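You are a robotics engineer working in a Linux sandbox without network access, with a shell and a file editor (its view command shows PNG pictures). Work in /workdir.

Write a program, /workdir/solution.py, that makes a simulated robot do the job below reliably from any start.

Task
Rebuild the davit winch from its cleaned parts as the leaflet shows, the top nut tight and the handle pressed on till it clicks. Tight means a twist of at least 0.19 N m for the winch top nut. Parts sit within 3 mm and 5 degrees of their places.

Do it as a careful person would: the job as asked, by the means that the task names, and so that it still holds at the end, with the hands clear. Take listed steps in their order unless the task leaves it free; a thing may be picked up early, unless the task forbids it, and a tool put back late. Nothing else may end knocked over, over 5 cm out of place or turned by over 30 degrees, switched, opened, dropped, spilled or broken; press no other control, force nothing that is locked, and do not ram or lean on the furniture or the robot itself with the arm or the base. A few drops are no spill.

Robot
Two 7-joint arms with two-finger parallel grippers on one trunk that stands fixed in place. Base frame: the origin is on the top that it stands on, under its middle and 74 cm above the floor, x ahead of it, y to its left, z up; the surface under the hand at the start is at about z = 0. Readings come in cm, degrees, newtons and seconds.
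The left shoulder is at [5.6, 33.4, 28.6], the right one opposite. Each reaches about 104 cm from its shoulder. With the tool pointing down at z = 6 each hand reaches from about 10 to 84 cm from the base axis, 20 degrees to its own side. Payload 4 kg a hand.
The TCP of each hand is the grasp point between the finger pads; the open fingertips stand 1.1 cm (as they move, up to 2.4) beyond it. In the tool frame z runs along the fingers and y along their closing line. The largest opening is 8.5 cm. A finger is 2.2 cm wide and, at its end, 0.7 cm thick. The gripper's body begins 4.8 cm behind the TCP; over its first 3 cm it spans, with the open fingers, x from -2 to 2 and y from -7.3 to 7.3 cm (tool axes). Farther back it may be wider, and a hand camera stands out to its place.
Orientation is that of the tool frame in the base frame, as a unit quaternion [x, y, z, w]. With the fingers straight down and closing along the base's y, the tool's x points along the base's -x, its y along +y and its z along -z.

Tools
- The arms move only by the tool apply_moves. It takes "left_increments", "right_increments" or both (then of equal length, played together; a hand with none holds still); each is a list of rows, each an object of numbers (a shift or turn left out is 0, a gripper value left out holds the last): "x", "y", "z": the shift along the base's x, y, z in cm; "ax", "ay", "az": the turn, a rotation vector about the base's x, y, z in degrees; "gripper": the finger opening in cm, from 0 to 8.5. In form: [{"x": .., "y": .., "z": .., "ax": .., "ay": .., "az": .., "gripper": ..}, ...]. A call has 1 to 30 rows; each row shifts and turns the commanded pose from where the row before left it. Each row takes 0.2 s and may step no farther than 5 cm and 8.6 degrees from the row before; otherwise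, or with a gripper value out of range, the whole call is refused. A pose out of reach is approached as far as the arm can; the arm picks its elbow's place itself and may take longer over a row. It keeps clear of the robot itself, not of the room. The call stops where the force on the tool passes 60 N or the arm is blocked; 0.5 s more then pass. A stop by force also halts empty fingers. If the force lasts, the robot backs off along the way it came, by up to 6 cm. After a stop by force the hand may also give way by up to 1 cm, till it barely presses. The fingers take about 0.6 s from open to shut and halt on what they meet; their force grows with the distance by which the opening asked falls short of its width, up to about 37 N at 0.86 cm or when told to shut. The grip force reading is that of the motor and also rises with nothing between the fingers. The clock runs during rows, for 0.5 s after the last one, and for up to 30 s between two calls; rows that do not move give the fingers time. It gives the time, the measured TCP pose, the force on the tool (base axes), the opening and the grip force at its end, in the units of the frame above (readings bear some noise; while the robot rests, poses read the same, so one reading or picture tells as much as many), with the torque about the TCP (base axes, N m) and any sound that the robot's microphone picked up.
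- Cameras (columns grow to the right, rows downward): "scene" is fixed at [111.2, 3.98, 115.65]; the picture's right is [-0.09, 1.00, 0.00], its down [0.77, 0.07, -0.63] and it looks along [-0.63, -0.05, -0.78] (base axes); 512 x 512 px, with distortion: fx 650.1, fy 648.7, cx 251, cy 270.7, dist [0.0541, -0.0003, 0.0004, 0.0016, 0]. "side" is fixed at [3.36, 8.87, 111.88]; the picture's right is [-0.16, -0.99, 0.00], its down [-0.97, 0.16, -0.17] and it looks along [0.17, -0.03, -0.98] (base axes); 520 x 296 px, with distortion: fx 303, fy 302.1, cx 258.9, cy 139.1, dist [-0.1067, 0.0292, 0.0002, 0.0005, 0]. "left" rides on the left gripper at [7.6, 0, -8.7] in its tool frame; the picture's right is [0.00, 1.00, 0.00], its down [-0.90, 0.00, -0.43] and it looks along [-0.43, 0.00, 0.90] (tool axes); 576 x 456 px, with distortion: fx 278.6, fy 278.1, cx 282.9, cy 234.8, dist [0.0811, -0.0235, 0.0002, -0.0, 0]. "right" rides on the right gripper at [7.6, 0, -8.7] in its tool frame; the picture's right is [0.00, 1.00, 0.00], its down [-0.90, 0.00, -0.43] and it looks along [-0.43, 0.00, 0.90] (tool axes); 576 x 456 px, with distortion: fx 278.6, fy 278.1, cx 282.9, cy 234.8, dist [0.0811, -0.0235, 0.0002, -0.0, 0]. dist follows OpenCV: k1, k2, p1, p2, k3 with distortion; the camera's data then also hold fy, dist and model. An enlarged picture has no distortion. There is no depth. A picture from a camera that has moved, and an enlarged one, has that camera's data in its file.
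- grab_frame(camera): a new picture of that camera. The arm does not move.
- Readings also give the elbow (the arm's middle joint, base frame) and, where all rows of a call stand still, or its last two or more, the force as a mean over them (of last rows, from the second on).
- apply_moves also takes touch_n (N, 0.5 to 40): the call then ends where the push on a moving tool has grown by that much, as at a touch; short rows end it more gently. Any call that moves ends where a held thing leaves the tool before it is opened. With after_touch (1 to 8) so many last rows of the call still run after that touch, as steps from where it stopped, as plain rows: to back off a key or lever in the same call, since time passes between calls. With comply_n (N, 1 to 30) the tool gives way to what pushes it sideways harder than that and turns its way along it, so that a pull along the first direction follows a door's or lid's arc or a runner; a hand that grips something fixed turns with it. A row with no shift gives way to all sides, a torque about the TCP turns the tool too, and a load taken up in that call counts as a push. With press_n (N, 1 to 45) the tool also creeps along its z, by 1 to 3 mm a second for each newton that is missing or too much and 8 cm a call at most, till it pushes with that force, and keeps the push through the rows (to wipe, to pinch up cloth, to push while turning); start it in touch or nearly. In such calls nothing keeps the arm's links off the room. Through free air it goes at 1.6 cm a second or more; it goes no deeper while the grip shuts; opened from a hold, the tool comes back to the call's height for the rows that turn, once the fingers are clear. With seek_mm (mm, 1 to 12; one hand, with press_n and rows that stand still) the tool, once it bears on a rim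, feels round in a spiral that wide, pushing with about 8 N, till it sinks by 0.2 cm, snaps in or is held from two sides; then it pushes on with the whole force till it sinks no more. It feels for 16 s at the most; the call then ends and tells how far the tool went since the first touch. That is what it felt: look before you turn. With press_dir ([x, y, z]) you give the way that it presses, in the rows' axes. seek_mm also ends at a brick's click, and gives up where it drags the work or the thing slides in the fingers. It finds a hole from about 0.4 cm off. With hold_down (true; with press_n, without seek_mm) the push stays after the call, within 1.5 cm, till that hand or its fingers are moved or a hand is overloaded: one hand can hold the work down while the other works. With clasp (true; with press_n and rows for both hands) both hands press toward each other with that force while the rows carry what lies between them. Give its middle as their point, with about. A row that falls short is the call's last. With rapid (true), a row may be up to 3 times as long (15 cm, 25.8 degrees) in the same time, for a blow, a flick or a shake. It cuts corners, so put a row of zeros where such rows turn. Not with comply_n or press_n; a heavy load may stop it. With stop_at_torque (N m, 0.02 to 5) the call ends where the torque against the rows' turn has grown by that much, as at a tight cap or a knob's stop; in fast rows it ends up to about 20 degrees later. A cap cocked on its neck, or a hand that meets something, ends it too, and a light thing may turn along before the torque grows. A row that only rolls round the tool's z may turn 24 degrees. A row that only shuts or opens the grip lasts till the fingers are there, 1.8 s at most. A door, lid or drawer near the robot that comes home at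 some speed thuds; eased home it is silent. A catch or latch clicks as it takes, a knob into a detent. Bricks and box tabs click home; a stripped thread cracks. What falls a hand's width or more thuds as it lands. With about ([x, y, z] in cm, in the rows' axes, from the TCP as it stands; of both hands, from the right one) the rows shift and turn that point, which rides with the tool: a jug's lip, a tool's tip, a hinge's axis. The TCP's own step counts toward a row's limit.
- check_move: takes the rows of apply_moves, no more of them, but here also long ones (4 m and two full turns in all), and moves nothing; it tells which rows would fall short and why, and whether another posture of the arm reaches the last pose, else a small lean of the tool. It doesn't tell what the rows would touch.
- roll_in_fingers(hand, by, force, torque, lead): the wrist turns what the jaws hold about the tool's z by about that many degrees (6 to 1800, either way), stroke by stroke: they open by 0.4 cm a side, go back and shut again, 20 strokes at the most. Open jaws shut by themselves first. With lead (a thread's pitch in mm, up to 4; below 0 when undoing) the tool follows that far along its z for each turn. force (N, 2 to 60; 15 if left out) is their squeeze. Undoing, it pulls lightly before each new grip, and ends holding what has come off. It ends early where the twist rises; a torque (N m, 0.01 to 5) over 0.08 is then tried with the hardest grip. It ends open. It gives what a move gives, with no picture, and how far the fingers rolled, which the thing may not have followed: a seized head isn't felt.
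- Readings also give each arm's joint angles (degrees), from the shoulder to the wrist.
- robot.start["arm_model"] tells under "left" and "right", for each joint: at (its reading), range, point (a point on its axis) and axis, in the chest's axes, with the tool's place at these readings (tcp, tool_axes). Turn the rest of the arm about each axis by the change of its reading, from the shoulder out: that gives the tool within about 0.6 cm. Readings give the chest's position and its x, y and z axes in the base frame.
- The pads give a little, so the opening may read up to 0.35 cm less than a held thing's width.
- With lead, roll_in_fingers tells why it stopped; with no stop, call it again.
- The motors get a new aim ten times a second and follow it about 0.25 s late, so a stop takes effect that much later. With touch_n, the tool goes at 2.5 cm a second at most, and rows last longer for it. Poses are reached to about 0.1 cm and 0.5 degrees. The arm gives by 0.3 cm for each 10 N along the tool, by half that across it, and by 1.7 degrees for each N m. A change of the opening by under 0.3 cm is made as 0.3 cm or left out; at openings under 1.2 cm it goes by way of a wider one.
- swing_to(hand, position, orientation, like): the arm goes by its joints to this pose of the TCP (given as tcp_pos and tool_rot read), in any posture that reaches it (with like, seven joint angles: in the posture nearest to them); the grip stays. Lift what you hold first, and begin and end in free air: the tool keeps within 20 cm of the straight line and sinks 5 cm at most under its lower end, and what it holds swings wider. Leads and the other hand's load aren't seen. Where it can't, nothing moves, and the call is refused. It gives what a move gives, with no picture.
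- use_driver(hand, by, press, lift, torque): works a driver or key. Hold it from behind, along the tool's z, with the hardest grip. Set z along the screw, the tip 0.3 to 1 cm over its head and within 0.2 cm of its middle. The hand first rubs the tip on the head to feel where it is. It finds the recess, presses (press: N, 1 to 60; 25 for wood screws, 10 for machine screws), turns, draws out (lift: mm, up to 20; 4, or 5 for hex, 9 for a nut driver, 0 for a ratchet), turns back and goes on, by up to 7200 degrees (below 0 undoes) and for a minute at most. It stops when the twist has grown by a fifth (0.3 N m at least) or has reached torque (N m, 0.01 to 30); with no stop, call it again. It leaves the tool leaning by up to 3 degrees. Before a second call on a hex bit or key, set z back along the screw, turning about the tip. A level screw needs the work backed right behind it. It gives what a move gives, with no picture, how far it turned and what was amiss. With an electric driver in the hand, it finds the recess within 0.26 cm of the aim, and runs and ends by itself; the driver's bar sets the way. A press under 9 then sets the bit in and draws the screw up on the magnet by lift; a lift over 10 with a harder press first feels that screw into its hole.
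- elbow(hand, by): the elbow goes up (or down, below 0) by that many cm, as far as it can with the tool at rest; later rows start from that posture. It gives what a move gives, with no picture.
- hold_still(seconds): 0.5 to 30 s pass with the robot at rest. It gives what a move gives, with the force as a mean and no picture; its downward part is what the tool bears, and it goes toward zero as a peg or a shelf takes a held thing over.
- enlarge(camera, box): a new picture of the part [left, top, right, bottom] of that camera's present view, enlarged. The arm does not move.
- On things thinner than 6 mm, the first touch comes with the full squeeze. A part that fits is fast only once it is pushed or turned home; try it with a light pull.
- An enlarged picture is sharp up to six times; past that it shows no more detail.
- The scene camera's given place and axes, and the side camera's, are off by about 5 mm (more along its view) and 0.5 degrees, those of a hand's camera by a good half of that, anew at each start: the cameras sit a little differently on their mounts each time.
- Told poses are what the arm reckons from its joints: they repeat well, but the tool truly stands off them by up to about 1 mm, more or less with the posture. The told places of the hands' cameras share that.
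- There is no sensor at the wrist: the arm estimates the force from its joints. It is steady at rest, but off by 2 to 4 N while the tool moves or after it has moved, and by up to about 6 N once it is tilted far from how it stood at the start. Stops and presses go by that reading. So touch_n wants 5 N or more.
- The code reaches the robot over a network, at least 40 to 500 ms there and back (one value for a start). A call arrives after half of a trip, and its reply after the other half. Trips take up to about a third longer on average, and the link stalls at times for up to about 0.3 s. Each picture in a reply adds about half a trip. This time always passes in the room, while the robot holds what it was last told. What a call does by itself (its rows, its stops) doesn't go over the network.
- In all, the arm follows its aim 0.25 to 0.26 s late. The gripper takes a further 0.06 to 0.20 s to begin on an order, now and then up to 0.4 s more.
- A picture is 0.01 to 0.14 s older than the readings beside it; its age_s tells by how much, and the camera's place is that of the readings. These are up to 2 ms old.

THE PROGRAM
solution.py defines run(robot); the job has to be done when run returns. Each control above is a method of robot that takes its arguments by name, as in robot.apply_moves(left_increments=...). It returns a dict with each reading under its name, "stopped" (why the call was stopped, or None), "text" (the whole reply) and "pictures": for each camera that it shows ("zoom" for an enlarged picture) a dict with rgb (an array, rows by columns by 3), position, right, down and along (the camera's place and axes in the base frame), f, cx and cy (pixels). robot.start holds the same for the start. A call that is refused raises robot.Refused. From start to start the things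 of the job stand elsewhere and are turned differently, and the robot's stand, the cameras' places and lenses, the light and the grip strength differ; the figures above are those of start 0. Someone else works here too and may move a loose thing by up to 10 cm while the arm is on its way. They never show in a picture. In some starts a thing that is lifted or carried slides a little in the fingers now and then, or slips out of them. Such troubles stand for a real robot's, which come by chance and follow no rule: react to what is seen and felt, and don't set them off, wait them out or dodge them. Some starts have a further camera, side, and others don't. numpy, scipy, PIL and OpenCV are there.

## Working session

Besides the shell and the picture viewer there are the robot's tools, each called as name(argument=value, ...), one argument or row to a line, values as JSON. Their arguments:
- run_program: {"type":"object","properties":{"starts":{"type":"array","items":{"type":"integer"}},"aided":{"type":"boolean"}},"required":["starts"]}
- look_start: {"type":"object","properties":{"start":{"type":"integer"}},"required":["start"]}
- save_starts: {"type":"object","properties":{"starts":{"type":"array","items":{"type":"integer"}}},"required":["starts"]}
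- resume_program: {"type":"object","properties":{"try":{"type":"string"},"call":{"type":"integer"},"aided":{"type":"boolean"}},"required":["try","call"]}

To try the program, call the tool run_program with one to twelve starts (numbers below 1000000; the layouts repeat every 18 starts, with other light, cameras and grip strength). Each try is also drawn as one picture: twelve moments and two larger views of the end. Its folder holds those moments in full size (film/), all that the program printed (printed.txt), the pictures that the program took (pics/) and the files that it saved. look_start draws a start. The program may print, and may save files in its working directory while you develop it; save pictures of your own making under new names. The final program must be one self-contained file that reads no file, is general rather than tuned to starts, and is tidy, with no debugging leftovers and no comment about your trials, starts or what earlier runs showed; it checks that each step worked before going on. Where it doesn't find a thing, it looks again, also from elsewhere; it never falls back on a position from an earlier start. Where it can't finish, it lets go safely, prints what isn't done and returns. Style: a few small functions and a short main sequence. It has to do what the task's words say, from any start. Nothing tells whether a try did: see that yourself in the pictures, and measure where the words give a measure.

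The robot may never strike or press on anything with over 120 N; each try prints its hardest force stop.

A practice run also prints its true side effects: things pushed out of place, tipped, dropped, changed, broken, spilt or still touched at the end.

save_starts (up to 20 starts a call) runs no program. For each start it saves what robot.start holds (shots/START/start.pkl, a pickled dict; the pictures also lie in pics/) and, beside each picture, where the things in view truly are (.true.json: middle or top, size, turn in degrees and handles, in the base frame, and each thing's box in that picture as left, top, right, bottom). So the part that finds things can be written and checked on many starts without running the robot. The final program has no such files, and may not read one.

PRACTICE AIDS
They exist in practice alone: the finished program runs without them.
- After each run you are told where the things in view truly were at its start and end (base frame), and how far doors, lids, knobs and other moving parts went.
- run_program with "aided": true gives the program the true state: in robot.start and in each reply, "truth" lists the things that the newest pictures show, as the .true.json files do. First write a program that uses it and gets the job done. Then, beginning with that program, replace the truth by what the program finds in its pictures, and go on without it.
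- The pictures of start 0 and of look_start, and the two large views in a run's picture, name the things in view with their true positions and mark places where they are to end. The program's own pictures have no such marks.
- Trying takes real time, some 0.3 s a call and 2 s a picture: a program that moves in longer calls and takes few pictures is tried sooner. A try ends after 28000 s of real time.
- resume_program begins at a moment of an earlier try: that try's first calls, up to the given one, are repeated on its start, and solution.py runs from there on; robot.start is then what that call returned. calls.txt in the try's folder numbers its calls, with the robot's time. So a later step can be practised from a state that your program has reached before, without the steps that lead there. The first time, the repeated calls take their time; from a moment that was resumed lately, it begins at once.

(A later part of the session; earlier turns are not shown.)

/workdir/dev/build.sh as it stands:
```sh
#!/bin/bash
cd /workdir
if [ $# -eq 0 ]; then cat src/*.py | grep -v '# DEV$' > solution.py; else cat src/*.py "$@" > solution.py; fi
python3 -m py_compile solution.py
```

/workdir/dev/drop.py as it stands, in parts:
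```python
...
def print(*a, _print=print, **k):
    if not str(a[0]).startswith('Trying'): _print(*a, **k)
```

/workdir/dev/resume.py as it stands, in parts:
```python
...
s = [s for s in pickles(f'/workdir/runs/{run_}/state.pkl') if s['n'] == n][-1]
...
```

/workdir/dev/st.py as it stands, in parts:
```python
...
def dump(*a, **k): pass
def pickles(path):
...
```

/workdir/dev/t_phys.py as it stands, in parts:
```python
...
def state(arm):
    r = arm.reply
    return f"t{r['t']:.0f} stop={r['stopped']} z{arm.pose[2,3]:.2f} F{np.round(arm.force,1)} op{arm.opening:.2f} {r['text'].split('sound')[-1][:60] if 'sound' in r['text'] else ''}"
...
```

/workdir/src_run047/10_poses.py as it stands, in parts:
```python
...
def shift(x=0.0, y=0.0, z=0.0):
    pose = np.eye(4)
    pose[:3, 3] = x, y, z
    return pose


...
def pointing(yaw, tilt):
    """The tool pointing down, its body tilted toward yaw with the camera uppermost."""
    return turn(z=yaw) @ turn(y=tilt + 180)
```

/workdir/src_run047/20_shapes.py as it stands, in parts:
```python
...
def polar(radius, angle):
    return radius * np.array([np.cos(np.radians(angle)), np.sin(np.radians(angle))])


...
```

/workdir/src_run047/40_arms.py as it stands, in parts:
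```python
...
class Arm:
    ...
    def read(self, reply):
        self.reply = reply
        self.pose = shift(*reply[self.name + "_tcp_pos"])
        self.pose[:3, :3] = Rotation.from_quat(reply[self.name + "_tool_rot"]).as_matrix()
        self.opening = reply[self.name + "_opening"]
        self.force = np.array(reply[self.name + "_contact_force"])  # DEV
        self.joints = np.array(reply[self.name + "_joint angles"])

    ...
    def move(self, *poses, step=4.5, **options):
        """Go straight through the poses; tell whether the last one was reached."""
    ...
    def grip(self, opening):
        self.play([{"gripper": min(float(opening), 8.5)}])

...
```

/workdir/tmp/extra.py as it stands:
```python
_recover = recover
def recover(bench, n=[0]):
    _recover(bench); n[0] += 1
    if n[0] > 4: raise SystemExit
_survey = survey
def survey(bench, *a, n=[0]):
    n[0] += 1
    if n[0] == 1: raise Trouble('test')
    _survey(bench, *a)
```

```bash
cd /workdir && grep -v "^    play" runs/048_start152/log.txt | sed -n '170,250p' | cut -c1-210
```

```text
PLAN aside pawl left 10.25 [-1.02 32.57  0.7 ] tilt 42 w 1.17 yaw 30 60 [28.62 23.83  4.32] call 424 t 776.20
  found 430 pawl 0.75 [-1.01 32.46  0.7 ] lean 0 yaw 21 true pawl off [-0.01 -0.04 -0.  ] tilt 180 yaw 21.0 | pawl:0.75 pawl:0.75 pawl:0.41 ev 3.48
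PLAN aside pawl left 13.86 [-1.01 32.46  0.7 ] tilt 52 w 1.17 yaw -153 -123 [26.31 29.47  4.15] call 430 t 795.90
  found 436 pawl 0.72 [-1.   32.48  0.7 ] lean 0 yaw 22 true pawl off [-0.   -0.02 -0.  ] tilt 180 yaw 21.0 | pawl:0.72 pawl:0.72 pawl:0.45 ev 5.05
TROUBLE the pawl is not in the fingers call 440
  shaft 449 pawl (0.24 [0.07 0.04 0.28] 8.00) true pawl off [-0.04 -5.59  0.25] tilt 0 yaw 150.0
  reject 468 pawl 0.12 [ 51.63 -39.87   1.21] lean 90 yaw -179 true top plate off [ 6.03 -9.27 -1.09] tilt 0 yaw -90.0 | pawlL:0.12 pawlL:0.09 pawlL:0.09 top nut:0.06 pawl:0.10 ev -0.69
  reject 469 pawl 0.09 [ 30.84 -39.9    1.21] lean 90 yaw 0 true top plate off [-14.76  -9.3   -1.09] tilt 0 yaw -90.0 | pawlL:0.09 pawlL:0.12 pawlL:0.06 pawl:0.08 ev -0.93
  reject 470 pawl 0.23 [ 53.65 -31.93   1.28] lean 91 yaw 89 true top nut off [-1.25 -3.03  0.68] tilt 0 yaw -143.0 | pawlL:0.18 pawl:0.17 pawlL:0.17 top nut:0.08 ev -0.08
  reject 471 pawl 0.12 [ 37.74 -39.92   1.21] lean 90 yaw 0 true top plate off [-7.86 -9.32 -1.09] tilt 0 yaw -90.0 | pawlL:0.12 pawlL:0.11 pawlL:0.14 pawl:0.07 ev -0.69
  reject 476 pawl 0.22 [ 18.48 -35.14   1.86] lean 107 yaw -60 true handle off [ -7.12 -14.04  -3.04] tilt 0 yaw -90.0 | pawlL:0.16 pawlL:0.18 pawlL:0.05 pawl:0.05 ev -0.25
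  reject 483 pawl 0.16 [49.44 42.11  1.28] lean 96 yaw 178 true bearing off [ 6.84  4.71 -1.22] tilt 0 yaw -125.0 | pawlL:0.17 pawlL:0.14 pawlL:0.10 bearing:0.08 pawl:0.09 ev -0.49
  reject 484 pawl 0.31 [53.49 32.07  1.21] lean 90 yaw -98 true bearing off [-1.91 -1.53 -0.09] tilt 0 yaw -53.0 | pawlL:0.30 pawlL:0.31 pawl:0.25 bearing:0.09 spacer:0.15 ev 0.26
  reject 485 pawl 0.19 [37.63 45.18  0.48] lean 90 yaw 1 true bearing off [-4.97  7.78 -2.02] tilt 0 yaw -125.0 | pawlL:0.15 pawlL:0.19 pawlL:0.14 bearing:0.08 pawl:0.14 ev -0.50
  reject 490 pawl 0.16 [18.94 40.39  2.41] lean 90 yaw -179 true pawl off [19.54  7.39  1.71] tilt 180 yaw 38.0 | pawlL:0.24 pawlL:0.18 pawlL:0.16 pawl:0.15 ev -0.36
TROUBLE no pawl is within reach call 490
  shaft 494 pawl (0.24 [ 0.07 -0.14  0.41] 8.48) true pawl off [-0.02 -5.66  0.29] tilt 0 yaw 150.0
  reject 503 pawl 0.39 [40.84  3.74  2.88] lean 8 yaw -69 true small gear off [ 2.04  2.34 -1.02] tilt 0 yaw -109.0 | pawl:0.36 pawl:0.35 pawlL:0.39 ev 1.55
  reject 508 pawl 0.31 [30.16  3.51  2.73] lean 0 yaw -113 true small gear off [-3.74 -0.69 -1.17] tilt 0 yaw -162.0 | pawl:0.31 pawl:0.24 pawlL:0.20 ev 0.65
  reject 509 pawl 0.32 [36.06  6.66  3.  ] lean 16 yaw -19 true small gear off [ 2.16  2.46 -0.9 ] tilt 0 yaw -162.0 | pawl:0.25 pawl:0.24 pawlL:0.44 ev 0.52
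  reject 510 pawl 0.40 [30.2  -0.98  2.86] lean 10 yaw 112 true small gear off [-3.8   0.42 -1.04] tilt 0 yaw 123.0 | pawl:0.40 pawl:0.38 pawlL:0.34 ev 1.71
  found 511 pawl 0.46 [36.56  4.28  6.26] lean 90 yaw 142 true pawl off [-0.64  0.08  0.46] tilt 0 yaw 150.0 | pawlL:0.41 pawl:0.26 pawlL:0.29 ev 0.93
  reject 512 pawl 0.31 [35.78  6.19  4.15] lean 16 yaw -20 true small gear off [1.88 1.99 0.25] tilt 0 yaw -162.0 | pawl:0.27 pawl:0.22 pawlL:0.21 ev 0.63
  reject 513 pawl 0.31 [35.79  6.19  4.15] lean 17 yaw -21 true small gear off [1.89 1.99 0.25] tilt 0 yaw -162.0 | pawlL:0.25 pawl:0.23 pawl:0.22 ev 0.67
  reject 514 pawl 0.31 [35.79  6.18  4.16] lean 17 yaw -21 true small gear off [1.89 1.98 0.26] tilt 0 yaw -162.0 | pawl:0.22 pawl:0.22 pawlL:0.20 ev 0.67
  reject 515 pawl 0.32 [35.79  6.18  4.16] lean 17 yaw -21 true small gear off [1.89 1.98 0.26] tilt 0 yaw -162.0 | pawl:0.25 pawlL:0.25 pawl:0.22 ev 0.70
  reject 516 pawl 0.32 [35.79  6.18  4.16] lean 17 yaw -21 true small gear off [1.89 1.98 0.26] tilt 0 yaw -162.0 | pawl:0.28 pawlL:0.25 pawl:0.20 ev 0.71
  reject 517 pawl 0.31 [35.78  6.18  4.15] lean 16 yaw -21 true small gear off [1.88 1.98 0.25] tilt 0 yaw -162.0 | pawlL:0.25 pawl:0.23 pawlL:0.19 ev 0.69
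  reject 518 pawl 0.31 [35.79  6.18  4.16] lean 17 yaw -21 true small gear off [1.89 1.98 0.26] tilt 0 yaw -162.0 | pawl:0.27 pawlL:0.24 pawl:0.23 ev 0.68
  reject 519 pawl 0.32 [35.79  6.18  4.17] lean 18 yaw -21 true small gear off [1.89 1.98 0.27] tilt 0 yaw -162.0 | pawl:0.24 pawl:0.22 pawlL:0.23 ev 0.73
  reject 520 pawl 0.31 [35.78  6.19  4.15] lean 16 yaw -21 true small gear off [1.88 1.99 0.25] tilt 0 yaw -162.0 | pawl:0.26 pawlL:0.23 pawl:0.19 ev 0.66
  reject 521 pawl 0.31 [35.79  6.19  4.16] lean 17 yaw -21 true small gear off [1.89 1.99 0.26] tilt 0 yaw -162.0 | pawlL:0.24 pawl:0.22 pawl:0.21 ev 0.69
  reject 528 pawl 0.18 [ 51.73 -39.88   0.68] lean 93 yaw 31 true top plate off [ 6.13 -9.28 -1.62] tilt 0 yaw -90.0 | pawlL:0.13 pawlL:0.15 pawlL:0.09 top nut:0.06 pawl:0.09 ev -0.60
  reject 529 pawl 0.13 [ 37.72 -39.99   1.21] lean 90 yaw -2 true top plate off [-7.88 -9.39 -1.09] tilt 0 yaw -90.0 | pawlL:0.13 pawlL:0.12 pawlL:0.14 pawl:0.07 ev -0.63
  reject 530 pawl 0.15 [ 47.22 -39.95   1.21] lean 90 yaw 180 true top plate off [ 1.62 -9.35 -1.09] tilt 0 yaw -90.0 | pawlL:0.19 pawlL:0.15 pawlL:0.15 top nut:0.05 pawl:0.07 ev -0.53
  reject 531 pawl 0.25 [ 53.46 -30.48   1.21] lean 90 yaw -100 true top nut off [-1.44 -1.58  0.61] tilt 0 yaw -143.0 | pawlL:0.25 pawlL:0.14 pawlL:0.13 top nut:0.09 pawl:0.12 ev -0.01
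  reject 532 pawl 0.10 [ 30.83 -40.01   1.21] lean 90 yaw 2 true top plate off [-14.77  -9.41  -1.09] tilt 0 yaw -90.0 | pawlL:0.13 pawlL:0.10 pawlL:0.08 pawl:0.07 ev -0.91
  reject 533 pawl 0.17 [ 37.51 -40.79   0.83] lean 98 yaw -18 true top plate off [ -8.09 -10.19  -1.47] tilt 0 yaw -90.0 | pawlL:0.11 pawlL:0.14 pawlL:0.09 pawl:0.09 ev -0.72
  reject 538 pawl 0.20 [ 18.07 -37.05   1.77] lean 85 yaw -141 true handle off [ -7.53 -15.95  -3.13] tilt 0 yaw -90.0 | pawlL:0.23 pawlL:0.14 pawlL:0.06 pawl:0.05 ev -0.29
  reject 539 pawl 0.17 [ 29.87 -39.97   1.21] lean 90 yaw -178 true top plate off [-15.73  -9.37  -1.09] tilt 0 yaw -90.0 | pawlL:0.17 pawlL:0.16 pawlL:0.16 pawl:0.07 ev -0.47
  reject 540 pawl 0.13 [ 35.12 -39.95   1.21] lean 90 yaw -180 true top plate off [-10.48  -9.35  -1.09] tilt 0 yaw -90.0 | pawlL:0.13 pawlL:0.11 pawlL:0.13 pawl:0.06 ev -0.72
  reject 541 pawl 0.19 [ 29.92 -40.66   0.48] lean 90 yaw -180 true top plate off [-15.68 -10.06  -1.82] tilt 0 yaw -90.0 | pawlL:0.19 pawlL:0.14 pawlL:0.16 pawl:0.07 ev -0.47
  reject 542 pawl 0.19 [ 28.53 -40.7    0.48] lean 90 yaw -179 true top plate off [-17.07 -10.1   -1.82] tilt 0 yaw -90.0 | pawlL:0.12 pawlL:0.19 pawlL:0.17 pawl:0.06 ev -0.50
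  reject 549 pawl 0.22 [49.54 42.72  0.84] lean 97 yaw 167 true bearing off [ 6.94  5.32 -1.66] tilt 0 yaw -125.0 | pawlL:0.20 pawlL:0.13 pawlL:0.05 bearing:0.07 pawl:0.12 ev -0.30
  reject 550 pawl 0.33 [53.58 32.06  1.25] lean 89 yaw -96 true bearing off [-1.82 -1.54 -0.05] tilt 0 yaw -53.0 | pawlL:0.33 pawlL:0.24 pawl:0.23 bearing:0.09 spacer:0.09 ev 0.34
  reject 551 pawl 0.18 [36.17 43.1   1.21] lean 90 yaw 0 true bearing off [-6.43  5.7  -1.29] tilt 0 yaw -125.0 | pawlL:0.18 pawlL:0.19 pawlL:0.17 bearing:0.08 pawl:0.11 ev -0.38
  reject 556 pawl 0.18 [18.47 39.16  2.5 ] lean 97 yaw 14 true pawl off [19.07  6.16  1.8 ] tilt 180 yaw 38.0 | pawlL:0.23 pawlL:0.24 pawlL:0.15 pawl:0.16 ev -0.40
  reject 563 pawl 0.23 [ 51.91 -39.89   0.48] lean 90 yaw -180 true top plate off [ 6.31 -9.29 -1.82] tilt 0 yaw -90.0 | pawlL:0.15 pawlL:0.23 pawl:0.09 top nut:0.06 ev -0.13
  reject 564 pawl 0.19 [ 49.23 -40.74   0.48] lean 90 yaw 179 true top plate off [  3.63 -10.14  -1.82] tilt 0 yaw -90.0 | pawlL:0.19 pawlL:0.16 pawlL:0.13 top nut:0.05 pawl:0.08 ev -0.48
  reject 565 pawl 0.21 [ 53.69 -30.53   1.23] lean 92 yaw -96 true top nut off [-1.21 -1.63  0.63] tilt 0 yaw -143.0 | pawlL:0.12 pawlL:0.15 pawl:0.16 top nut:0.10 ev -0.22
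  reject 570 pawl 0.20 [ 17.38 -38.63   0.76] lean 70 yaw 81 true handle off [ -8.22 -17.53  -4.14] tilt 0 yaw -90.0 | pawlL:0.12 pawlL:0.12 pawlL:0.07 pawl:0.09 ev -0.22
  reject 577 pawl 0.25 [49.61 42.83  0.48] lean 90 yaw 178 true bearing off [ 7.01  5.43 -2.02] tilt 0 yaw -125.0 | pawlL:0.25 pawlL:0.15 pawlL:0.13 bearing:0.09 pawl:0.11 ev -0.01
  reject 578 pawl 0.28 [53.8  30.68  1.26] lean 93 yaw 91 true bearing off [-1.6  -2.92 -0.04] tilt 0 yaw -53.0 | pawlL:0.32 pawlL:0.21 pawl:0.20 bearing:0.10 spacer:0.09 ev 0.14
  reject 583 pawl 0.31 [17.43 40.33  0.71] lean 112 yaw 107 true pawl off [18.03  7.33  0.01] tilt 180 yaw 38.0 | pawlL:0.17 pawl:0.17 pawlL:0.15 ev 0.46
  found 584 pawl 0.72 [-0.6  33.11  0.7 ] lean 0 yaw 38 true pawl off [ 0.    0.11 -0.  ] tilt 180 yaw 38.0 | pawl:0.72 pawl:0.39 pawlL:0.21 ev 4.76
PLAN aside pawl left 11.83 [-0.6  33.11  0.7 ] tilt 42 w 1.17 yaw 29 59 [28.7  23.66  3.97] call 584 t 1002.50
  found 590 pawl 0.75 [-0.66 33.05  0.7 ] lean 0 yaw 38 true pawl off [-0.06  0.05  0.  ] tilt 180 yaw 38.0 | pawl:0.75 pawl:0.75 pawl:0.44 ev 3.80
TROUBLE no pawl is within reach call 590
SWING left 0 [33.84 -1.83 30.17] [-52.4 -27.  143.7 112.2   5.1  86.5 -17.7] [ 48.77  21.73  -0.    80.54  -3.8   81.05 -48.06] left hand would fall short: row 11, 12, 13 (row 11: joint 1 at its end (1 is at th
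UNWIND left [ 29.9   5.2  -0.4  65.2   0.2 109.3  -0.1]
  shaft 602 pawl (0.24 [ 0.07 -0.18  0.43] 8.69) true pawl off [ 0.13 -5.93  0.32] tilt 0 yaw 150.0
  reject 621 pawl 0.12 [ 50.22 -39.92   1.21] lean 90 yaw 0 true top plate off [ 4.62 -9.32 -1.09] tilt 0 yaw -90.0 | pawlL:0.14 pawlL:0.12 pawlL:0.14 top nut:0.06 pawl:0.10 ev -0.46
  reject 622 pawl 0.09 [ 30.51 -39.88   1.21] lean 90 yaw 121 true top plate off [-15.09  -9.28  -1.09] tilt 0 yaw -90.0 | pawlL:0.15 pawlL:0.11 pawlL:0.09 pawl:0.08 ev -0.92
  reject 623 pawl 0.24 [ 53.36 -31.85   1.21] lean 90 yaw 89 true top nut off [-1.54 -2.95  0.61] tilt 0 yaw -143.0 | pawlL:0.24 pawlL:0.18 pawl:0.15 top nut:0.08 ev -0.03
  reject 624 pawl 0.13 [ 34.61 -39.94   1.21] lean 90 yaw 1 true top plate off [-10.99  -9.34  -1.09] tilt 0 yaw -90.0 | pawlL:0.13 pawlL:0.12 pawlL:0.14 pawl:0.09 ev -0.70
  reject 625 pawl 0.15 [ 28.95 -39.8    0.76] lean 68 yaw -121 true top plate off [-16.65  -9.2   -1.54] tilt 0 yaw -90.0 | pawlL:0.10 pawlL:0.07 pawlL:0.10 pawl:0.06 ev -0.52
  reject 630 pawl 0.12 [ 20.39 -39.23   1.36] lean 103 yaw 94 true handle off [ -5.21 -18.13  -3.54] tilt 0 yaw -90.0 | pawlL:0.15 pawlL:0.07 pawlL:0.15 pawl:0.04 ev -0.74
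  reject 637 pawl 0.13 [49.39 43.05  1.21] lean 90 yaw -180 true bearing off [ 6.79  5.65 -1.29] tilt 0 yaw -125.0 | pawlL:0.13 pawlL:0.16 pawlL:0.11 bearing:0.08 pawl:0.08 ev -0.65
  reject 638 pawl 0.37 [53.49 32.04  1.21] lean 90 yaw -98 true bearing off [-1.91 -1.56 -0.09] tilt 0 yaw -53.0 | pawlL:0.39 pawlL:0.37 pawl:0.26 spacer:0.08 bearing:0.12 ev 0.50
  reject 639 pawl 0.15 [36.19 43.04  1.21] lean 90 yaw 0 true bearing off [-6.41  5.64 -1.29] tilt 0 yaw -125.0 | pawlL:0.17 pawlL:0.15 pawlL:0.16 bearing:0.07 pawl:0.10 ev -0.54
  reject 644 pawl 0.18 [18.6  39.93  2.43] lean 74 yaw 100 true pawl off [19.2   6.93  1.73] tilt 180 yaw 38.0 | pawlL:0.23 pawlL:0.14 pawlL:0.08 pawl:0.15 ev -0.26
TROUBLE no pawl is within reach call 644
  shaft 648 pawl (0.24 [ 0.17 -0.04 -0.26] 7.39) true pawl off [ 0.07 -5.89 -0.21] tilt 0 yaw 150.0
  reject 657 pawl 0.37 [40.84  3.75  2.89] lean 8 yaw -69 true small gear off [ 2.04  2.35 -1.01] tilt 0 yaw -109.0 | pawl:0.35 pawl:0.34 pawlL:0.40 ev 1.31
  reject 662 pawl 0.31 [30.17  3.5   2.73] lean 0 yaw -112 true small gear off [-3.73 -0.7  -1.17] tilt 0 yaw -162.0 | pawl:0.31 pawl:0.24 pawlL:0.18 ev 0.70
  found 663 pawl 0.42 [30.82 -2.06  2.78] lean 10 yaw -53 true small gear off [-3.18 -0.66 -1.12] tilt 0 yaw 123.0 | pawl:0.40 pawl:0.38 pawlL:0.32 ev 1.96
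  reject 664 pawl 0.32 [36.07  6.65  3.01] lean 16 yaw -20 true small gear off [ 2.17  2.45 -0.89] tilt 0 yaw -162.0 | pawl:0.25 pawl:0.23 pawlL:0.45 ev 0.52
  found 665 pawl 0.51 [36.56  4.26  6.27] lean 90 yaw 142 true pawl off [-0.64  0.06  0.47] tilt 0 yaw 150.0 | pawlL:0.49 pawl:0.29 pawlL:0.29 ev 1.15
PLAN aside pawl left 21.39 [36.56  4.26  6.27] tilt 26 w 1.17 yaw -38 -128 [36.83 18.99  4.96] call 665 t 1150.40
  reject 670 pawl 0.36 [36.84  4.78  6.3 ] lean 89 yaw -130 true pawl off [-0.36  0.58  0.5 ] tilt 0 yaw 150.0 | pawlL:0.28 pawl:0.20 pawlL:0.18 ev 0.75
TROUBLE the pawl is not in the fingers call 674
```

```bash
cd /workdir && awk '/call 430 t/,/call 440/' runs/048_start152/log.txt | cut -c1-200; echo; awk '/call 881 t/,/SWING left 0 .28.72/' runs/048_start152/log.txt | cut -c1-200; cat src/20_shapes.py | sed -n 1,100p; sed -n '/^def finger_reach/,$p' src/20_shapes.py
```

```text
PLAN aside pawl left 13.86 [-1.01 32.46  0.7 ] tilt 52 w 1.17 yaw -153 -123 [26.31 29.47  4.15] call 430 t 795.90
    play left 30 {} 805.30 [-35.55  15.72  22.01] [ 2.9  0.7 -0.6] 1.93 None 
    play left 14 {} 808.70 [-12.82  27.65  22.02] [ 0.7 -1.2 -1.5] 1.93 None 
    play left 17 {'touch_n': 20} 815.90 [-3.13 31.31  8.92] [ 0.4 -0.5 -0.4] 1.93 None 
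    play left 1 {} 816.60 [-3.15 31.32  8.94] [ 0.3 -0.3 -0.2] 1.93 None 
  found 436 pawl 0.72 [-1.   32.48  0.7 ] lean 0 yaw 22 true pawl off [-0.   -0.02 -0.  ] tilt 180 yaw 21.0 | pawl:0.72 pawl:0.72 pawl:0.45 ev 5.05
    play left 5 {'touch_n': 14} 821.70 [-3.38 31.26  4.72] [-0.5 -2.1 -0.1] 1.93 None 
    play left 1 {} 822.40 [-3.41 31.31  4.84] [ 0.5 -1.6  0. ] 1.93 None 
    play left 4 {'touch_n': 9} 824.60 [-3.38 31.3   2.57] [ 0.5 -1.6 -0.2] 1.93 None 
    play left 1 {} 825.50 [-3.38 31.28  2.62] [ 0.1 -1.4 -0.5] 0.00 None 
TROUBLE the pawl is not in the fingers call 440

PLAN aside pawl left 15.00 [-0.59 33.12  0.7 ] tilt 42 w 1.22 yaw 27 57 [28.67 23.74  3.97] call 881 t 1462.20
    play left 30 {} 1475.00 [-15.92  71.87  22.03] [ 0.5 -0.3 -0.8] 2.20 None 
    play left 23 {} 1481.00 [-12.1   28.53  22.02] [ 0.6 -1.1 -0.7] 2.20 None 
    play left 17 {'touch_n': 20} 1488.30 [-2.17 32.13  8.72] [ 0.7 -0.9 -0.5] 2.20 None 
    play left 1 {} 1489.60 [-2.18 32.13  8.72] [ 0.9 -0.9 -0.7] 1.89 None 
  found 887 pawl 0.74 [-0.65 33.03  0.7 ] lean 0 yaw 38 true pawl off [-0.05  0.03 -0.  ] tilt 180 yaw 38.0 | pawl:0.74 pawl:0.73 pawl:0.45 ev 3.54
    play left 4 {'touch_n': 14} 1496.10 [-2.28 32.01  4.97] [ 0.7 -1.4 -0.1] 1.89 None 
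    play left 1 {} 1496.90 [-2.41 31.87  4.97] [ 0.7 -1.6  0.2] 1.89 None 
    play left 1 {} 1497.60 [-2.33 32.    4.95] [ 0.6 -1.9 -0.2] 1.89 None 
    play left 4 {'touch_n': 9} 1499.00 [-2.31 31.98  2.76] [ 0.7 -1.3 -0.9] 1.89 None 
    play left 1 {} 1500.00 [-2.31 31.99  2.76] [ 0.4 -1.7 -0.6] 1.19 None 
  gripped 1.19 1.17
    play left 3 {'touch_n': 25} 1501.40 [-2.28 31.94  4.97] [ 1.4 -0.5 -1.7] 1.19 None 
    play left 6 {} 1503.20 [-15.64  26.09  23.33] [ 1.2 -1.3 -1.3] 1.19 None 
SWING left 0 [28.72 23.65  6.97] [-51.5 -30.7 143.7 103.6   6.1  92.5 -19.7] [ 65.7   39.13  -0.   134.78  49.48  45.76   6.92] left hand would fall short: row 12, 13, 14 (row 12: joint 1 at its end (
# ---------------------------------------------------------------- shapes

def circle(radius, z, at=(0, 0), sides=48):
    angles = np.arange(sides) * 2 * np.pi / sides
    return np.c_[at[0] + radius * np.cos(angles), at[1] + radius * np.sin(angles), np.full(sides, z)]


def polar(radius, angle):
    return radius * np.array([np.cos(np.radians(angle)), np.sin(np.radians(angle))])


def rod(*profile, at=(0, 0), sides=48):
    """A turned body from (radius, z) pairs, as convex solids given by two outlines each."""
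    loops = [circle(radius, z, at, sides) for radius, z in profile]
    return list(zip(loops, loops[1:]))


def slab(outline, low, high, pose=np.eye(4)):
    return [tuple(apply(pose, [(x, y, z) for x, y in outline]) for z in (low, high))]


def box(xs, ys, zs, pose=np.eye(4)):
    (x0, x1), (y0, y1) = sorted(xs), sorted(ys)
    return slab([(x0, y0), (x1, y0), (x1, y1), (x0, y1)], *zs, pose)


def beads(starts, ends, spacing):
    """Evenly spread points on segments, with their directions, segment numbers and true spacing."""
    lengths = norm(ends - starts, axis=1)
    marks = np.r_[0, np.cumsum(lengths)]
    count = max(10, int(marks[-1] / spacing))
    along = (np.arange(count) + 0.5) * marks[-1] / count
    index = np.searchsorted(marks, along) - 1
    directions = (ends - starts)[index] / lengths[index, None]
    return starts[index] + directions * (along - marks[index])[:, None], directions, index, marks[-1] / count


class Shape:
    """Convex solids with bores, and the edges that they show to a camera.

    A bore is (x, y, radius). Marks are further closed outlines to look for, and faint ones
    those that show less well. Of a plain shape's outlines only these two sorts count.
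    """

    def __init__(self, solids, bores=(), marks=(), faint=(), plain=False, spacing=0.14):
        self.solids, self.bores = solids, bores
        self.corners = np.vstack([loop for solid in solids for loop in solid])
        self.size = np.ptp(self.corners, axis=0)
        self.middle = self.corners.min(0) + self.size / 2
        loops = [(loop, 1.0) for loop in marks] + [(loop, 0.5) for loop in faint]
        planes, edges = [], []
        for low, high in solids:
            sides = np.cross(np.roll(low, -1, 0) - low, high - low)
            normals = np.vstack([sides / norm(sides, axis=1)[:, None], (0, 0, -1), (0, 0, 1)])
            planes.append(np.c_[normals, -(normals * np.vstack([low, low[0], high[0]])).sum(1)])
            points, directions, index, gap = beads(low, high, 2 * spacing)
            edges.append((points, directions, normals[index], normals[(index - 1) % len(low)], 0.5 * gap))
            for loop, weight in ((high, 1.0), (low, 0.5)):
                if not plain and not any(loop is known for known, _ in loops):
                    loops.append((loop, weight))
        for loop, weight in loops:
            points, directions, _, gap = beads(loop, np.roll(loop, -1, 0), spacing)
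            edges.append((points, directions, directions, -directions, weight * gap))
        self.planes = np.vstack(planes)
        self.firsts = np.cumsum([0] + [len(group) for group in planes[:-1]])
        self.points, self.directions, *self.faces = (np.vstack([e[i] for e in edges]) for i in range(4))
        self.weights = np.concatenate([np.full(len(e[0]), e[4]) for e in edges])
        self.sharp = (self.faces[0] * self.faces[1]).sum(1) < 0.8
        self.cloud = self.points[np.unique(np.round(self.points / 0.3), axis=0, return_index=True)[1]]

    def hides(self, points, eye):
        """Which points the shape hides from the eye, all in its own frame.

        A ray crosses a plane where its length from the point is a certain multiple of its length from the eye.
        """
        planes, near = self.planes + (0, 0, 0, 0.012), np.c_[points, np.ones(len(points))].astype(np.float32)
        heights = planes @ (*eye, 1) + 1e-9
        enter, leave = (pick.reduceat(near @ np.where(sign * heights > 0, -planes.T / heights, [[0], [0], [0], [other]]).astype(np.float32),
                                      self.firsts, axis=1).clip(0) for pick, sign, other in ((np.maximum, -1, 0), (np.minimum, 1, 1e6)))
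        rows, columns = np.nonzero(enter < leave)
        ends = [(points[rows, :2] + ratio[rows, columns, None] * eye[:2]) / (1 + ratio[rows, columns, None]) for ratio in (enter, leave)]
        hit = np.ones(len(rows), bool)
        for x, y, radius in self.bores:
            hit &= np.maximum(*(length(end - (x, y)) for end in ends)) > radius + 0.01
        return np.bincount(rows[hit], minlength=len(points)) > 0

    def encloses(self, points):
        """Whether any of the points lies well inside the shape."""
        return np.maximum.reduceat(points @ self.planes[:, :3].T + self.planes[:, 3], self.firsts, axis=1).min() < -0.3

    def edges(self, eye):
        """The edge points seen from the eye, with their directions and the lengths that they count for."""
        rays = (eye - self.points) / length(eye - self.points)[:, None]
        facing = [(rays * face).sum(1) > 0 for face in self.faces]
        breadth = 1 - (rays * self.directions).sum(1) ** 2
        index = np.flatnonzero((self.sharp | (facing[0] != facing[1])) & (breadth > 0.05))
        index = index[~self.hides(self.points[index], eye)]
        return self.points[index], self.directions[index], (self.weights * breadth)[index]


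def finger_reach(opening):
    """How far the fingertips stand beyond the TCP."""
    return np.sqrt(5.7 ** 2 - (opening / 2 - 0.6) ** 2) - 3.3


def finger_boxes(opening):
    half, tip = opening / 2, finger_reach(opening)
    links = [(1.1, 0, 0.7, 3.75, 0), (0.75, 0.7, 1.35, 4, 0.6), (1.45, 0, 3.2, 5.6, 3.75), (2, 0, 3.9, 7.5, 5.2)]
    return [((-x, x), (side * (half + inner), side * min(half + outer, 7.3)), (tip - back, tip - front))
            for x, inner, outer, back, front in links for side in (1, -1)]


# The hand with its camera, and the gap between them through which the camera sees the fingers.
HAND_BOXES = [((-2, 2), (-7.3, 7.3), (-9.8, -4.8)), ((-3.8, 3.8), (-4.6, 4.6), (-14, -9.8)),
              ((-4.6, 4.6), (-4.6, 4.6), (-30, -14)), ((-5.8, -3.2), (-1.7, 1.7), (-12, -8.2)),
              ((6.4, 10.3), (-2, 2), (-12.3, -8.2)), ((3.7, 7), (-1, 1), (-13, -10)),
              ((3.7, 8), (-4.6, 4.6), (-17, -13.8)), ((2, 6.4), (-1, 1), (-8.2, -6.8))]
HAND_CORNERS = np.array([corner for spans in HAND_BOXES for corner in product(*spans)])
```

```bash
cd /workdir && cat src/30_views.py; cat dev/st.py; cat dev/resume.py
```

```text
# ---------------------------------------------------------------- pictures

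MARGIN = 185


def grain(colours):
    """The edges of an image as complex numbers: twice their normal's angle, and a size that tends to 1."""
    slope = cv2.Sobel(colours, -1, 0, 1) / 4 + 1j * cv2.Sobel(colours, -1, 1, 0) / 4
    floor = 6 + 0.08 * colours.mean(2)
    return (slope ** 2).sum(2) / ((abs(slope) ** 2).sum(2) + floor ** 2)


class View:
    """A hand camera's enlarged picture round a point, with the shapes that stand in its way."""

    def __init__(self, arm, picture, point):
        self.arm, self.point = arm, np.array(point, float)
        self.image = cv2.GaussianBlur(picture["rgb"].astype(np.float32), (0, 0), 0.8)
        self.size = np.array(self.image.shape[1::-1])
        self.focal, self.centre = picture["f"], np.array([picture["cx"], picture["cy"]])
        self.told = shift(*picture["position"])
        axes = np.array([picture["right"], picture["down"], picture["along"]])
        self.told[:3, :3] = Rotation.from_matrix(axes.T).as_matrix()
        fingers = Shape([solid for spans in finger_boxes(arm.opening) for solid in box(*spans)], spacing=5)
        self.screens = [(fingers, arm.pose)]
        self.cover([])

    @property
    def camera(self):
        return self.told @ self.arm.mount

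    @property
    def eye(self):
        return self.camera[:3, 3]

    def project(self, points):
        local = apply(inv(self.camera), points)
        return local[..., :2] / local[..., 2:].clip(1) * self.focal + self.centre

    def ground(self, pixels, z):
        """The points at that height which these pixels show."""
        rays = (pixels - self.centre) / self.focal @ self.camera[:3, :2].T + self.camera[:3, 2]
        return self.eye + rays * (z - self.eye[2]) / rays[..., 2:].clip(None, -0.1)

    def pixel(self, point):
        """The size of a pixel at that point."""
        return apply(inv(self.camera), point)[2] / self.focal

    def shows(self, points):
        pixels = self.project(points)
        seen = ((pixels > 3) & (pixels < self.size - 4)).all(1)
        for shape, pose in self.screens:
            seen &= ~shape.hides(apply(inv(pose), points), apply(inv(pose), self.eye))
        return seen

    def sample(self, columns, rows):
        return cv2.remap(self.image, np.float32(columns), np.float32(rows), cv2.INTER_LINEAR, borderMode=cv2.BORDER_REPLICATE)

    def screen(self, things, points):
        """Allow for those of the placed shapes that hide some of these points."""
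        self.screens += [(shape, pose) for shape, pose in things
                         if shape.hides(apply(inv(pose), points), apply(inv(pose), self.eye)).any()]

    def cover(self, things, decks=True):
        """Leave the fingers and these placed shapes out of all searching, but perhaps not their decks, which may bear a part."""
        free, things = np.ones(self.size[::-1], np.uint8), things + self.screens[:1]
        solids = [(apply(pose, np.vstack(solid)), np.ptp(np.vstack(solid), axis=0)) for shape, pose in things for solid in shape.solids]
        for corners, size in sorted(solids, key=lambda solid: solid[0][:, 2].max()):
            cv2.fillConvexPoly(free, cv2.convexHull(self.project(corners).astype(np.int32)), int(not decks and size[1] > 8 and size[2] < 1))
        self.free, self.maps = cv2.erode(free, np.ones((9, 9)), borderValue=0), {}

    @cached_property
    def cell(self):
        return np.clip(1.5 * self.pixel(self.point), 0.06, 0.15)

    @cached_property
    def grid(self):
        """The x and y of the cells of a map that covers the picture."""
        corners = np.array([self.ground(self.size * corner, self.point[2])[:2] for corner in product((0, 1), repeat=2)])
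        middle, cell = self.point[:2], self.cell
        low, high = np.maximum(corners.min(0), middle - 250 * cell), np.minimum(corners.max(0), middle + 250 * cell)
        return np.stack(np.meshgrid(*map(np.arange, low, high, (cell, cell)), indexing="ij"), axis=2)

    def edge_map(self, z, slant):
        """How clearly, from 0 to 255, an edge runs at that slant through each cell, if it lies at that height."""
        if z not in self.maps:
            pixels = self.project(np.dstack([self.grid, np.full(self.grid.shape[:2], z)]))
            free = cv2.remap(self.free, pixels.astype(np.float32), None, cv2.INTER_NEAREST)
            self.maps[z] = free * grain(cv2.GaussianBlur(self.sample(*np.moveaxis(pixels, 2, 0)), (0, 0), 0.5))
        if (z, slant) not in self.maps:
            match = (-self.maps[z] * np.exp(-2j * np.radians(slant))).real.clip(0, 1).astype(np.float32) ** 2
            self.maps[z, slant] = np.pad(np.rint(255 * cv2.GaussianBlur(match, (0, 0), 0.6)).astype(np.uint8), MARGIN)
        return self.maps[z, slant]

    def edges_near(self, points, directions, spread):
        """Across each projected edge: its normal, the nearest step in colour, and how clear that is."""
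        pixels = self.project(points)
        along = self.project(points + 0.01 * directions) - pixels
        along /= length(along)[:, None] + 1e-9
        across = along[:, ::-1] * (1, -1)
        offsets = np.arange(-np.ceil(3 * spread) - 2, np.ceil(3 * spread) + 2.1, 0.5)
        line = pixels[:, :, None] + across[:, :, None] * offsets
        left, middle, right = (self.sample(*(line + k * along[:, :, None]).swapaxes(0, 1)) for k in (-1, 0, 1))
        colours = (left + middle + right) / 3
        steps = length(colours[:, 4:] - colours[:, :-4])
        before, step, after = steps[:, :-2], steps[:, 1:-1], steps[:, 2:]
        peak = (step > before) & (step >= after)
        places = offsets[3:-3] + 0.25 * peak * (before - after) / np.minimum(before + after - 2 * step, -1e-6)
        floor = np.hypot(5 + colours @ np.float32([0.02] * 3), 1.5 * length(left - right))[:, 3:-3]
        clear = peak * step ** 2 / (step ** 2 + floor ** 2) * np.exp(-0.5 * (places / spread) ** 2)
        best = np.arange(len(points)), clear.argmax(1)
        return across, pixels + across * places[best][:, None], clear[best]


def visible_edges(view, shape, pose):
    """The shape's edges in the picture, in its own frame, and their share of all its edges."""
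    points, directions, weights = shape.edges(apply(inv(pose), view.eye))
    seen = view.shows(apply(pose, points))
    return points[seen], directions[seen], weights[seen], weights[seen].sum() / weights.sum()


def support(view, shape, pose):
    """How well the picture bears out the shape's edges in all directions, from 0 to 1.

    A lying part may show no more than a rectangle, as any corner does, so it has to be borne out on all its sides.
    """
    points, directions, weights, share = visible_edges(view, shape, pose)
    if share < 0.1:
        return 0.0
    spread = max(1.0, 0.025 / view.pixel(pose[:3, 3]))
    across, pixels, clear = view.edges_near(apply(pose, points), directions @ pose[:3, :3].T, spread)
    mean = np.average(clear, weights=weights)
    slants, sides = (across @ (1, 1j)) ** 2, np.exp(1j * np.angle((pixels - np.average(pixels, 0, weights)) @ (1, 1j)))
    slanted, lopsided = (abs(np.average((clear - mean) * ways, weights=weights)) for ways in (slants, sides))
    variety = 1 - abs(np.average(slants, weights=weights))
    return (mean - slanted - (lean_of(pose) > 45) * 1.3 * max(0, lopsided - 0.05)) * min(1, share / 0.4, variety / 0.2)


def fit(view, shape, guess, slack, reach=0.15):
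    """The pose that lays the shape's edges on the picture's.

    Slack tells how far off the guess may be sideways, in height, in lean and in yaw,
    and reach how far from it the edges are looked for.
    """
    pose, slack = guess, np.array(slack, float)[[0, 0, 1, 2, 2, 3]]
    widest = max(2.0, reach / view.pixel(guess[:3, 3]))
    for number, spread in enumerate(np.geomspace(widest, 1.0, 7)):
        if number % 3 == 0:
            points, directions, weights, share = visible_edges(view, shape, pose)
        if share < 0.1:
            break
        across, targets, clear = view.edges_near(apply(pose, points), directions @ pose[:3, :3].T, spread)
        for _ in range(3):
            placed = apply(pose, points)
            local = apply(inv(view.camera), placed)
            misses = ((view.project(placed) - targets) * across).sum(1)
            slopes = np.c_[across, -(across * local[:, :2]).sum(1) / local[:, 2]] * view.focal / local[:, 2:] @ view.camera[:3, :3].T
            slopes = np.c_[slopes, np.radians(np.cross(placed - pose[:3, 3], slopes))].T
            trust = 7 * weights * clear / (spread ** 2 + 4 * misses ** 2)
            normal = (slopes * trust) @ slopes.T + np.diag(slack ** -2)
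            pull = (slopes * trust) @ misses + difference(guess, pose) / slack ** 2
            pose = nudge(pose, -np.linalg.solve(normal, pull))
    return pose


def edge_scores(view, shape, pose, eye, window):
    """How well the shape's edges, as they look from the eye, match the picture with the shape on each cell of the window."""
    points, directions, weights = shape.edges(apply(inv(pose), eye))
    picks = np.searchsorted(np.cumsum(weights), (np.arange(100) + 0.5) / 100 * weights.sum())
    points, directions = apply(pose, points[picks]), directions[picks] @ pose[:3, :3].T
    rays, levels = (eye - points) / (eye - points)[:, 2:], np.round(points[:, 2:] / 0.4) * 0.4
    slants = np.round(np.angle((directions - rays * directions[:, 2:]) @ (1, 1j, 0), deg=True) / 15).astype(int) % 12
    steps = np.round((points + rays * (levels - points[:, 2:]))[:, :2] / view.cell).astype(int) + MARGIN
    sums = np.zeros((12, *view.grid[window].shape[:2]), np.uint16)
    for (i, j), z, slant in zip(steps, levels[:, 0], slants):
        sums[slant] += view.edge_map(z, 15 * slant)[i:, j:][window]
    turns = np.exp(2j * np.radians(np.arange(0, 180, 15))).astype(np.complex64)
    return (sums.sum(0, np.float32) - abs(np.tensordot(turns - turns[slants].mean(), sums, 1))) / (100 * 255)


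def search(view, shape, rest, period, level, near=None):
    """The two likeliest poses, after their scores, of a shape that rests in this way on that level, perhaps near a point."""
    corners = apply(rest, shape.corners)
    low, high = corners.min(0), corners.max(0)
    rest = shift(*-(low + high)[:2] / 2, level - low[2]) @ rest
    eye, middle, radius = ((0, 0, 300), (0, 0), 999) if near is None else (view.eye - near * (1, 1, 0), near[:2], 2 + shape.size[0] / 5)
    cells = np.nonzero(abs(view.grid - middle).max(2) < radius)
    window, found, best = tuple(slice(index.min(initial=999), index.max(initial=-1) + 1) for index in cells), [], []
    for yaw in np.arange(0, period or 1, min(period / 3 or 1, 10, 500 * view.cell / norm((high - low)[:2]))) if len(cells[0]) else []:
        scores = edge_scores(view, shape, turn(z=yaw) @ rest, eye, window)
        peaks = np.argwhere((scores >= cv2.dilate(scores, np.ones((19, 19)))) & (scores > 0.5 * scores.max()))
        found += [(scores[i, j], view.grid[window][i, j], yaw) for i, j in peaks]
    for score, place, yaw in sorted(found, key=itemgetter(0), reverse=True):
        if len(best) < 2 and all(norm(place - other[1]) > 1 or abs(wrap(yaw - other[2])) > 25 for other in best):
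            best.append((score, place, yaw))
    return [(score, shift(*place) @ turn(z=yaw) @ rest) for score, place, yaw in best]


def busiest(view):
    """The pixel round which the most edges run in all directions, and their share of its surroundings."""
    edges = grain(view.image)
    edges *= abs(edges) ** 2 * view.free
    spread = 0.8 / view.pixel(view.point)
    total, real, imaginary = (cv2.GaussianBlur(part, (0, 0), spread) for part in (abs(edges), edges.real, edges.imag))
    _, share, _, pixel = cv2.minMaxLoc((total - np.hypot(real, imaginary)) * view.free)
    return np.array(pixel), share


# offline: rebuild bench and view for each dumped state
exec(open('/workdir/dev/off.py').read()); exec(open('/workdir/dev/truth.py').read())
def log(*a): print(*map(fmt, a))
def dump(*a, **k): pass
def pickles(path):
    import os
    for k in range(99):
        name = path + (str(k) if k else '')
        if k and not os.path.exists(name): return
        with open(name, 'rb') as f:
            while True:
                try: yield pickle.load(f)
                except EOFError: break
def states(folder, what=None, only=None):
    """Yields (state, bench, view): view is the last enlarged picture (identify) or the next one (held, seated)."""
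    calls = list(pickles(f'/workdir/runs/{folder}/rec.pkl'))
    start = calls[0][2]
    for p in start['pictures'].values(): p['rgb'] = cv2.imdecode(p['rgb'], 1)
    for s in pickles(f'/workdir/runs/{folder}/state.pkl'):
        if what and s['what'] != what or only and s['n'] not in only: continue
        robot = types.SimpleNamespace(start=start, n=s['n']); bench = Bench(robot); bench.base = s['base']
        bench.parts = [Part(ALL[n], p, q, d) for n, p, q, d in s['parts']]
        bench.leaflet = s['leaflet'][0]
        n = s['n']; bench.step = STEPS[s.get('step', min(14, sum(p.seated for p in bench.parts)))]
        if s['what'] == 'held' and 'step' not in s: n = next(i for i in range(n + 1, len(calls)) if calls[i][0] == 'enlarge')
        else: n = next(i for i in range(n, 0, -1) if calls[i][0] == 'enlarge')
        last = next(c[2] for c in calls[n::-1] if 'left_tcp_pos' in c[2])
        for a, m in zip(bench.arms, s['mounts']): a.read(last); a.mount = m
        bench.arm = bench.arms[s['arm'] == 'right']; robot.last = o = calls[n][2]; robot.n = n
        pic = dict(o['pictures']['zoom']); pic['rgb'] = cv2.imdecode(pic['rgb'], 1)
        view = View(bench.arms[calls[n][1]['camera'] == 'right'], pic, s['point'] if 'point' in s else bench.parts[s['index']].middle if 'index' in s else (30, 0, 1)); view.rgb = pic['rgb']
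        yield s, bench, view
# python3 dev/resume.py RUN N [steps] [extra.py]: build a solution.py that goes on from the state dumped at call N
exec(open('/workdir/dev/st.py').read())
import os, base64
run_, n = sys.argv[1], int(sys.argv[2]); count = int(sys.argv[3]) if len(sys.argv) > 3 else 99
s = [s for s in pickles(f'/workdir/runs/{run_}/state.pkl') if s['n'] == n][-1]
if s['what'] == 'identify' and s['known'] is not None:
    s['parts'][s['known']] = (*s['parts'][s['known']][:3], True); s['step'] += 1
refused = sum('refused' in o for _, _, o in list(pickles(f'/workdir/runs/{run_}/rec.pkl'))[:n + 1])
start = next(pickles(f'/workdir/runs/{run_}/rec.pkl'))[2]
keep = {k: v for k, v in start.items() if k != 'pictures'}; keep['pictures'] = {k: dict(v, rgb=None) for k, v in start['pictures'].items()}
blob = base64.b64encode(pickle.dumps((s, keep))).decode()
open('/workdir/tmp/tail.py', 'w').write(f'''
def prepare(bench): pass
def run(robot):
    import base64
    s, start = _pk.loads(base64.b64decode("{blob}"))
    for v in start['pictures'].values(): v['rgb'] = np.zeros((456, 576, 3), np.uint8)
    class R:
        def __getattr__(_, name): return start if name == 'start' else getattr(robot, name)
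    bench = Bench(Rec(R())); bench.base, bench.leaflet = s['base'], s['leaflet'][0]
    bench.parts = [Part(ALL[n], p, q, d) for n, p, q, d in s['parts']]
    for a, m in zip(bench.arms, s['mounts']): a.rest(); a.mount = m
    bench.arm = min(bench.arms, key=lambda a: abs(a.pose[1, 3])); bench.arm.rise(); bench.step = STEPS[s['step']]
    prepare(bench)
    for step in STEPS[s['step']:][:{count}]: do_step(bench, step)
    print('done')
''' + (open(sys.argv[4]).read() if len(sys.argv) > 4 else ''))
os.system('/workdir/dev/build.sh dev/rec.py dev/truth.py tmp/tail.py'); print('call', n - refused)
```

```bash
cd /workdir && cat > tmp/probe.py <<'E'
def prepare(bench):
    arm = bench.arms[0]; rng = np.random.default_rng(0); out = []
    arm.move(shift(-12, 30, 20) @ pointing(-153, 52))
    for opening in (1.9, 3.2, 5.0):
        arm.grip(opening)
        for i in range(130):
            az = rng.uniform(170, 215); yaw = az + rng.uniform(-40, 40); tilt = rng.choice([38, 45, 52, 60]); z = rng.choice([2.8, 8.8])
            far = shift(*(arm.shoulder[:2] + polar(15, az)), z) @ pointing(yaw, tilt)
            rows = arm.rows([far], 999, 999) + [dict(zip('xy', polar(-0.4, az).tolist()))] * 26
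            t = arm.robot.check_move(left_increments=rows)['text']
            out.append((arm.opening, az, yaw, tilt, z, t))
    _pk.dump(out, open('probe.pkl', 'wb'))
E
OMP_NUM_THREADS=1 python3 - <<'E'
exec(open('/workdir/dev/st.py').read())
print([(s['n'], s['what']) for s in pickles('/workdir/runs/048_start152/state.pkl') if 375 < s['n'] < 445])
E
OMP_NUM_THREADS=1 python3 dev/resume.py 048_start152 440 0 tmp/probe.py
```

```text
[(379, 'identify'), (389, 'trouble'), (396, 'trouble'), (403, 'trouble'), (410, 'trouble'), (417, 'trouble'), (424, 'trouble'), (430, 'identify'), (436, 'identify'), (440, 'trouble')]
call 439
```

resume_program(
  try="048_start152",
  call=439,
  aided=true,
)

```text
start 152: the program ran to its end; ended at 851 s after 397 calls; force stops 0; side effects: none; picture: runs/049_start152/film.png
truly, at the start (base frame, cm): large winch gear middle [25.6, 15.4, 1.9], turned -90.0 degrees; small winch gear middle [24.3, 29.4, 1.9], turned -108.0 degrees; small winch gear middle [31.3, 26.9, 1.9], turned 121.0 degrees; small winch gear middle [28.4, 33.2, 1.9], turned -67.0 degrees; gear carrier middle [42.4, 16.6, 2.2], turned 83.0 degrees; winch pawl middle [48.7, 6.5, 1.9], turned 102.0 degrees; winch pawl middle [31.5, 37.4, 1.9], turned -152.0 degrees; winch pawl middle [-1.0, 32.5, 0.7], turned 21.0 degrees; roller bearing middle [55.4, 33.6, 1.3], turned -53.0 degrees; bearing spacer middle [42.5, 24.9, 2.0], turned -171.0 degrees; roller bearing middle [42.6, 37.4, 2.5], turned -125.0 degrees; winch drum middle [42.7, -15.8, 6.4], turned 85.0 degrees; winch top plate middle [45.6, -30.6, 2.3], turned -90.0 degrees; winch top nut middle [54.9, -28.9, 0.6], turned -143.0 degrees; winch handle middle [25.6, -21.1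, 4.9], turned -90.0 degrees; winch pedestal middle [35.6, 1.4, 9.1], turned -90.0 degrees
truly, at the end (base frame, cm): large winch gear middle [35.6, 1.4, 3.9], turned -106.0 degrees; small winch gear middle [38.8, 1.4, 3.9], turned -109.0 degrees; small winch gear middle [34.0, -1.4, 3.9], turned 123.0 degrees; small winch gear middle [33.9, 4.2, 3.9], turned -162.0 degrees; gear carrier middle [35.6, 1.4, 5.6], turned 30.0 degrees; winch pawl middle [32.2, 1.4, 5.8], turned -90.0 degrees; winch pawl middle [37.2, 4.2, 5.8], turned 150.0 degrees; winch pawl middle [0.2, 33.7, 0.7], turned 39.0 degrees; roller bearing middle [55.4, 33.6, 1.3], turned -53.0 degrees; bearing spacer middle [42.5, 24.9, 2.0], turned -171.0 degrees; roller bearing middle [42.6, 37.4, 2.5], turned -125.0 degrees; winch drum middle [42.7, -15.8, 6.4], turned 85.0 degrees; winch top plate middle [45.6, -30.6, 2.3], turned -90.0 degrees; winch top nut middle [54.9, -28.9, 0.6], turned -143.0 degrees; winch handle middle [25.6, -21.1, 4.9], turned -90.0 degrees
done
```

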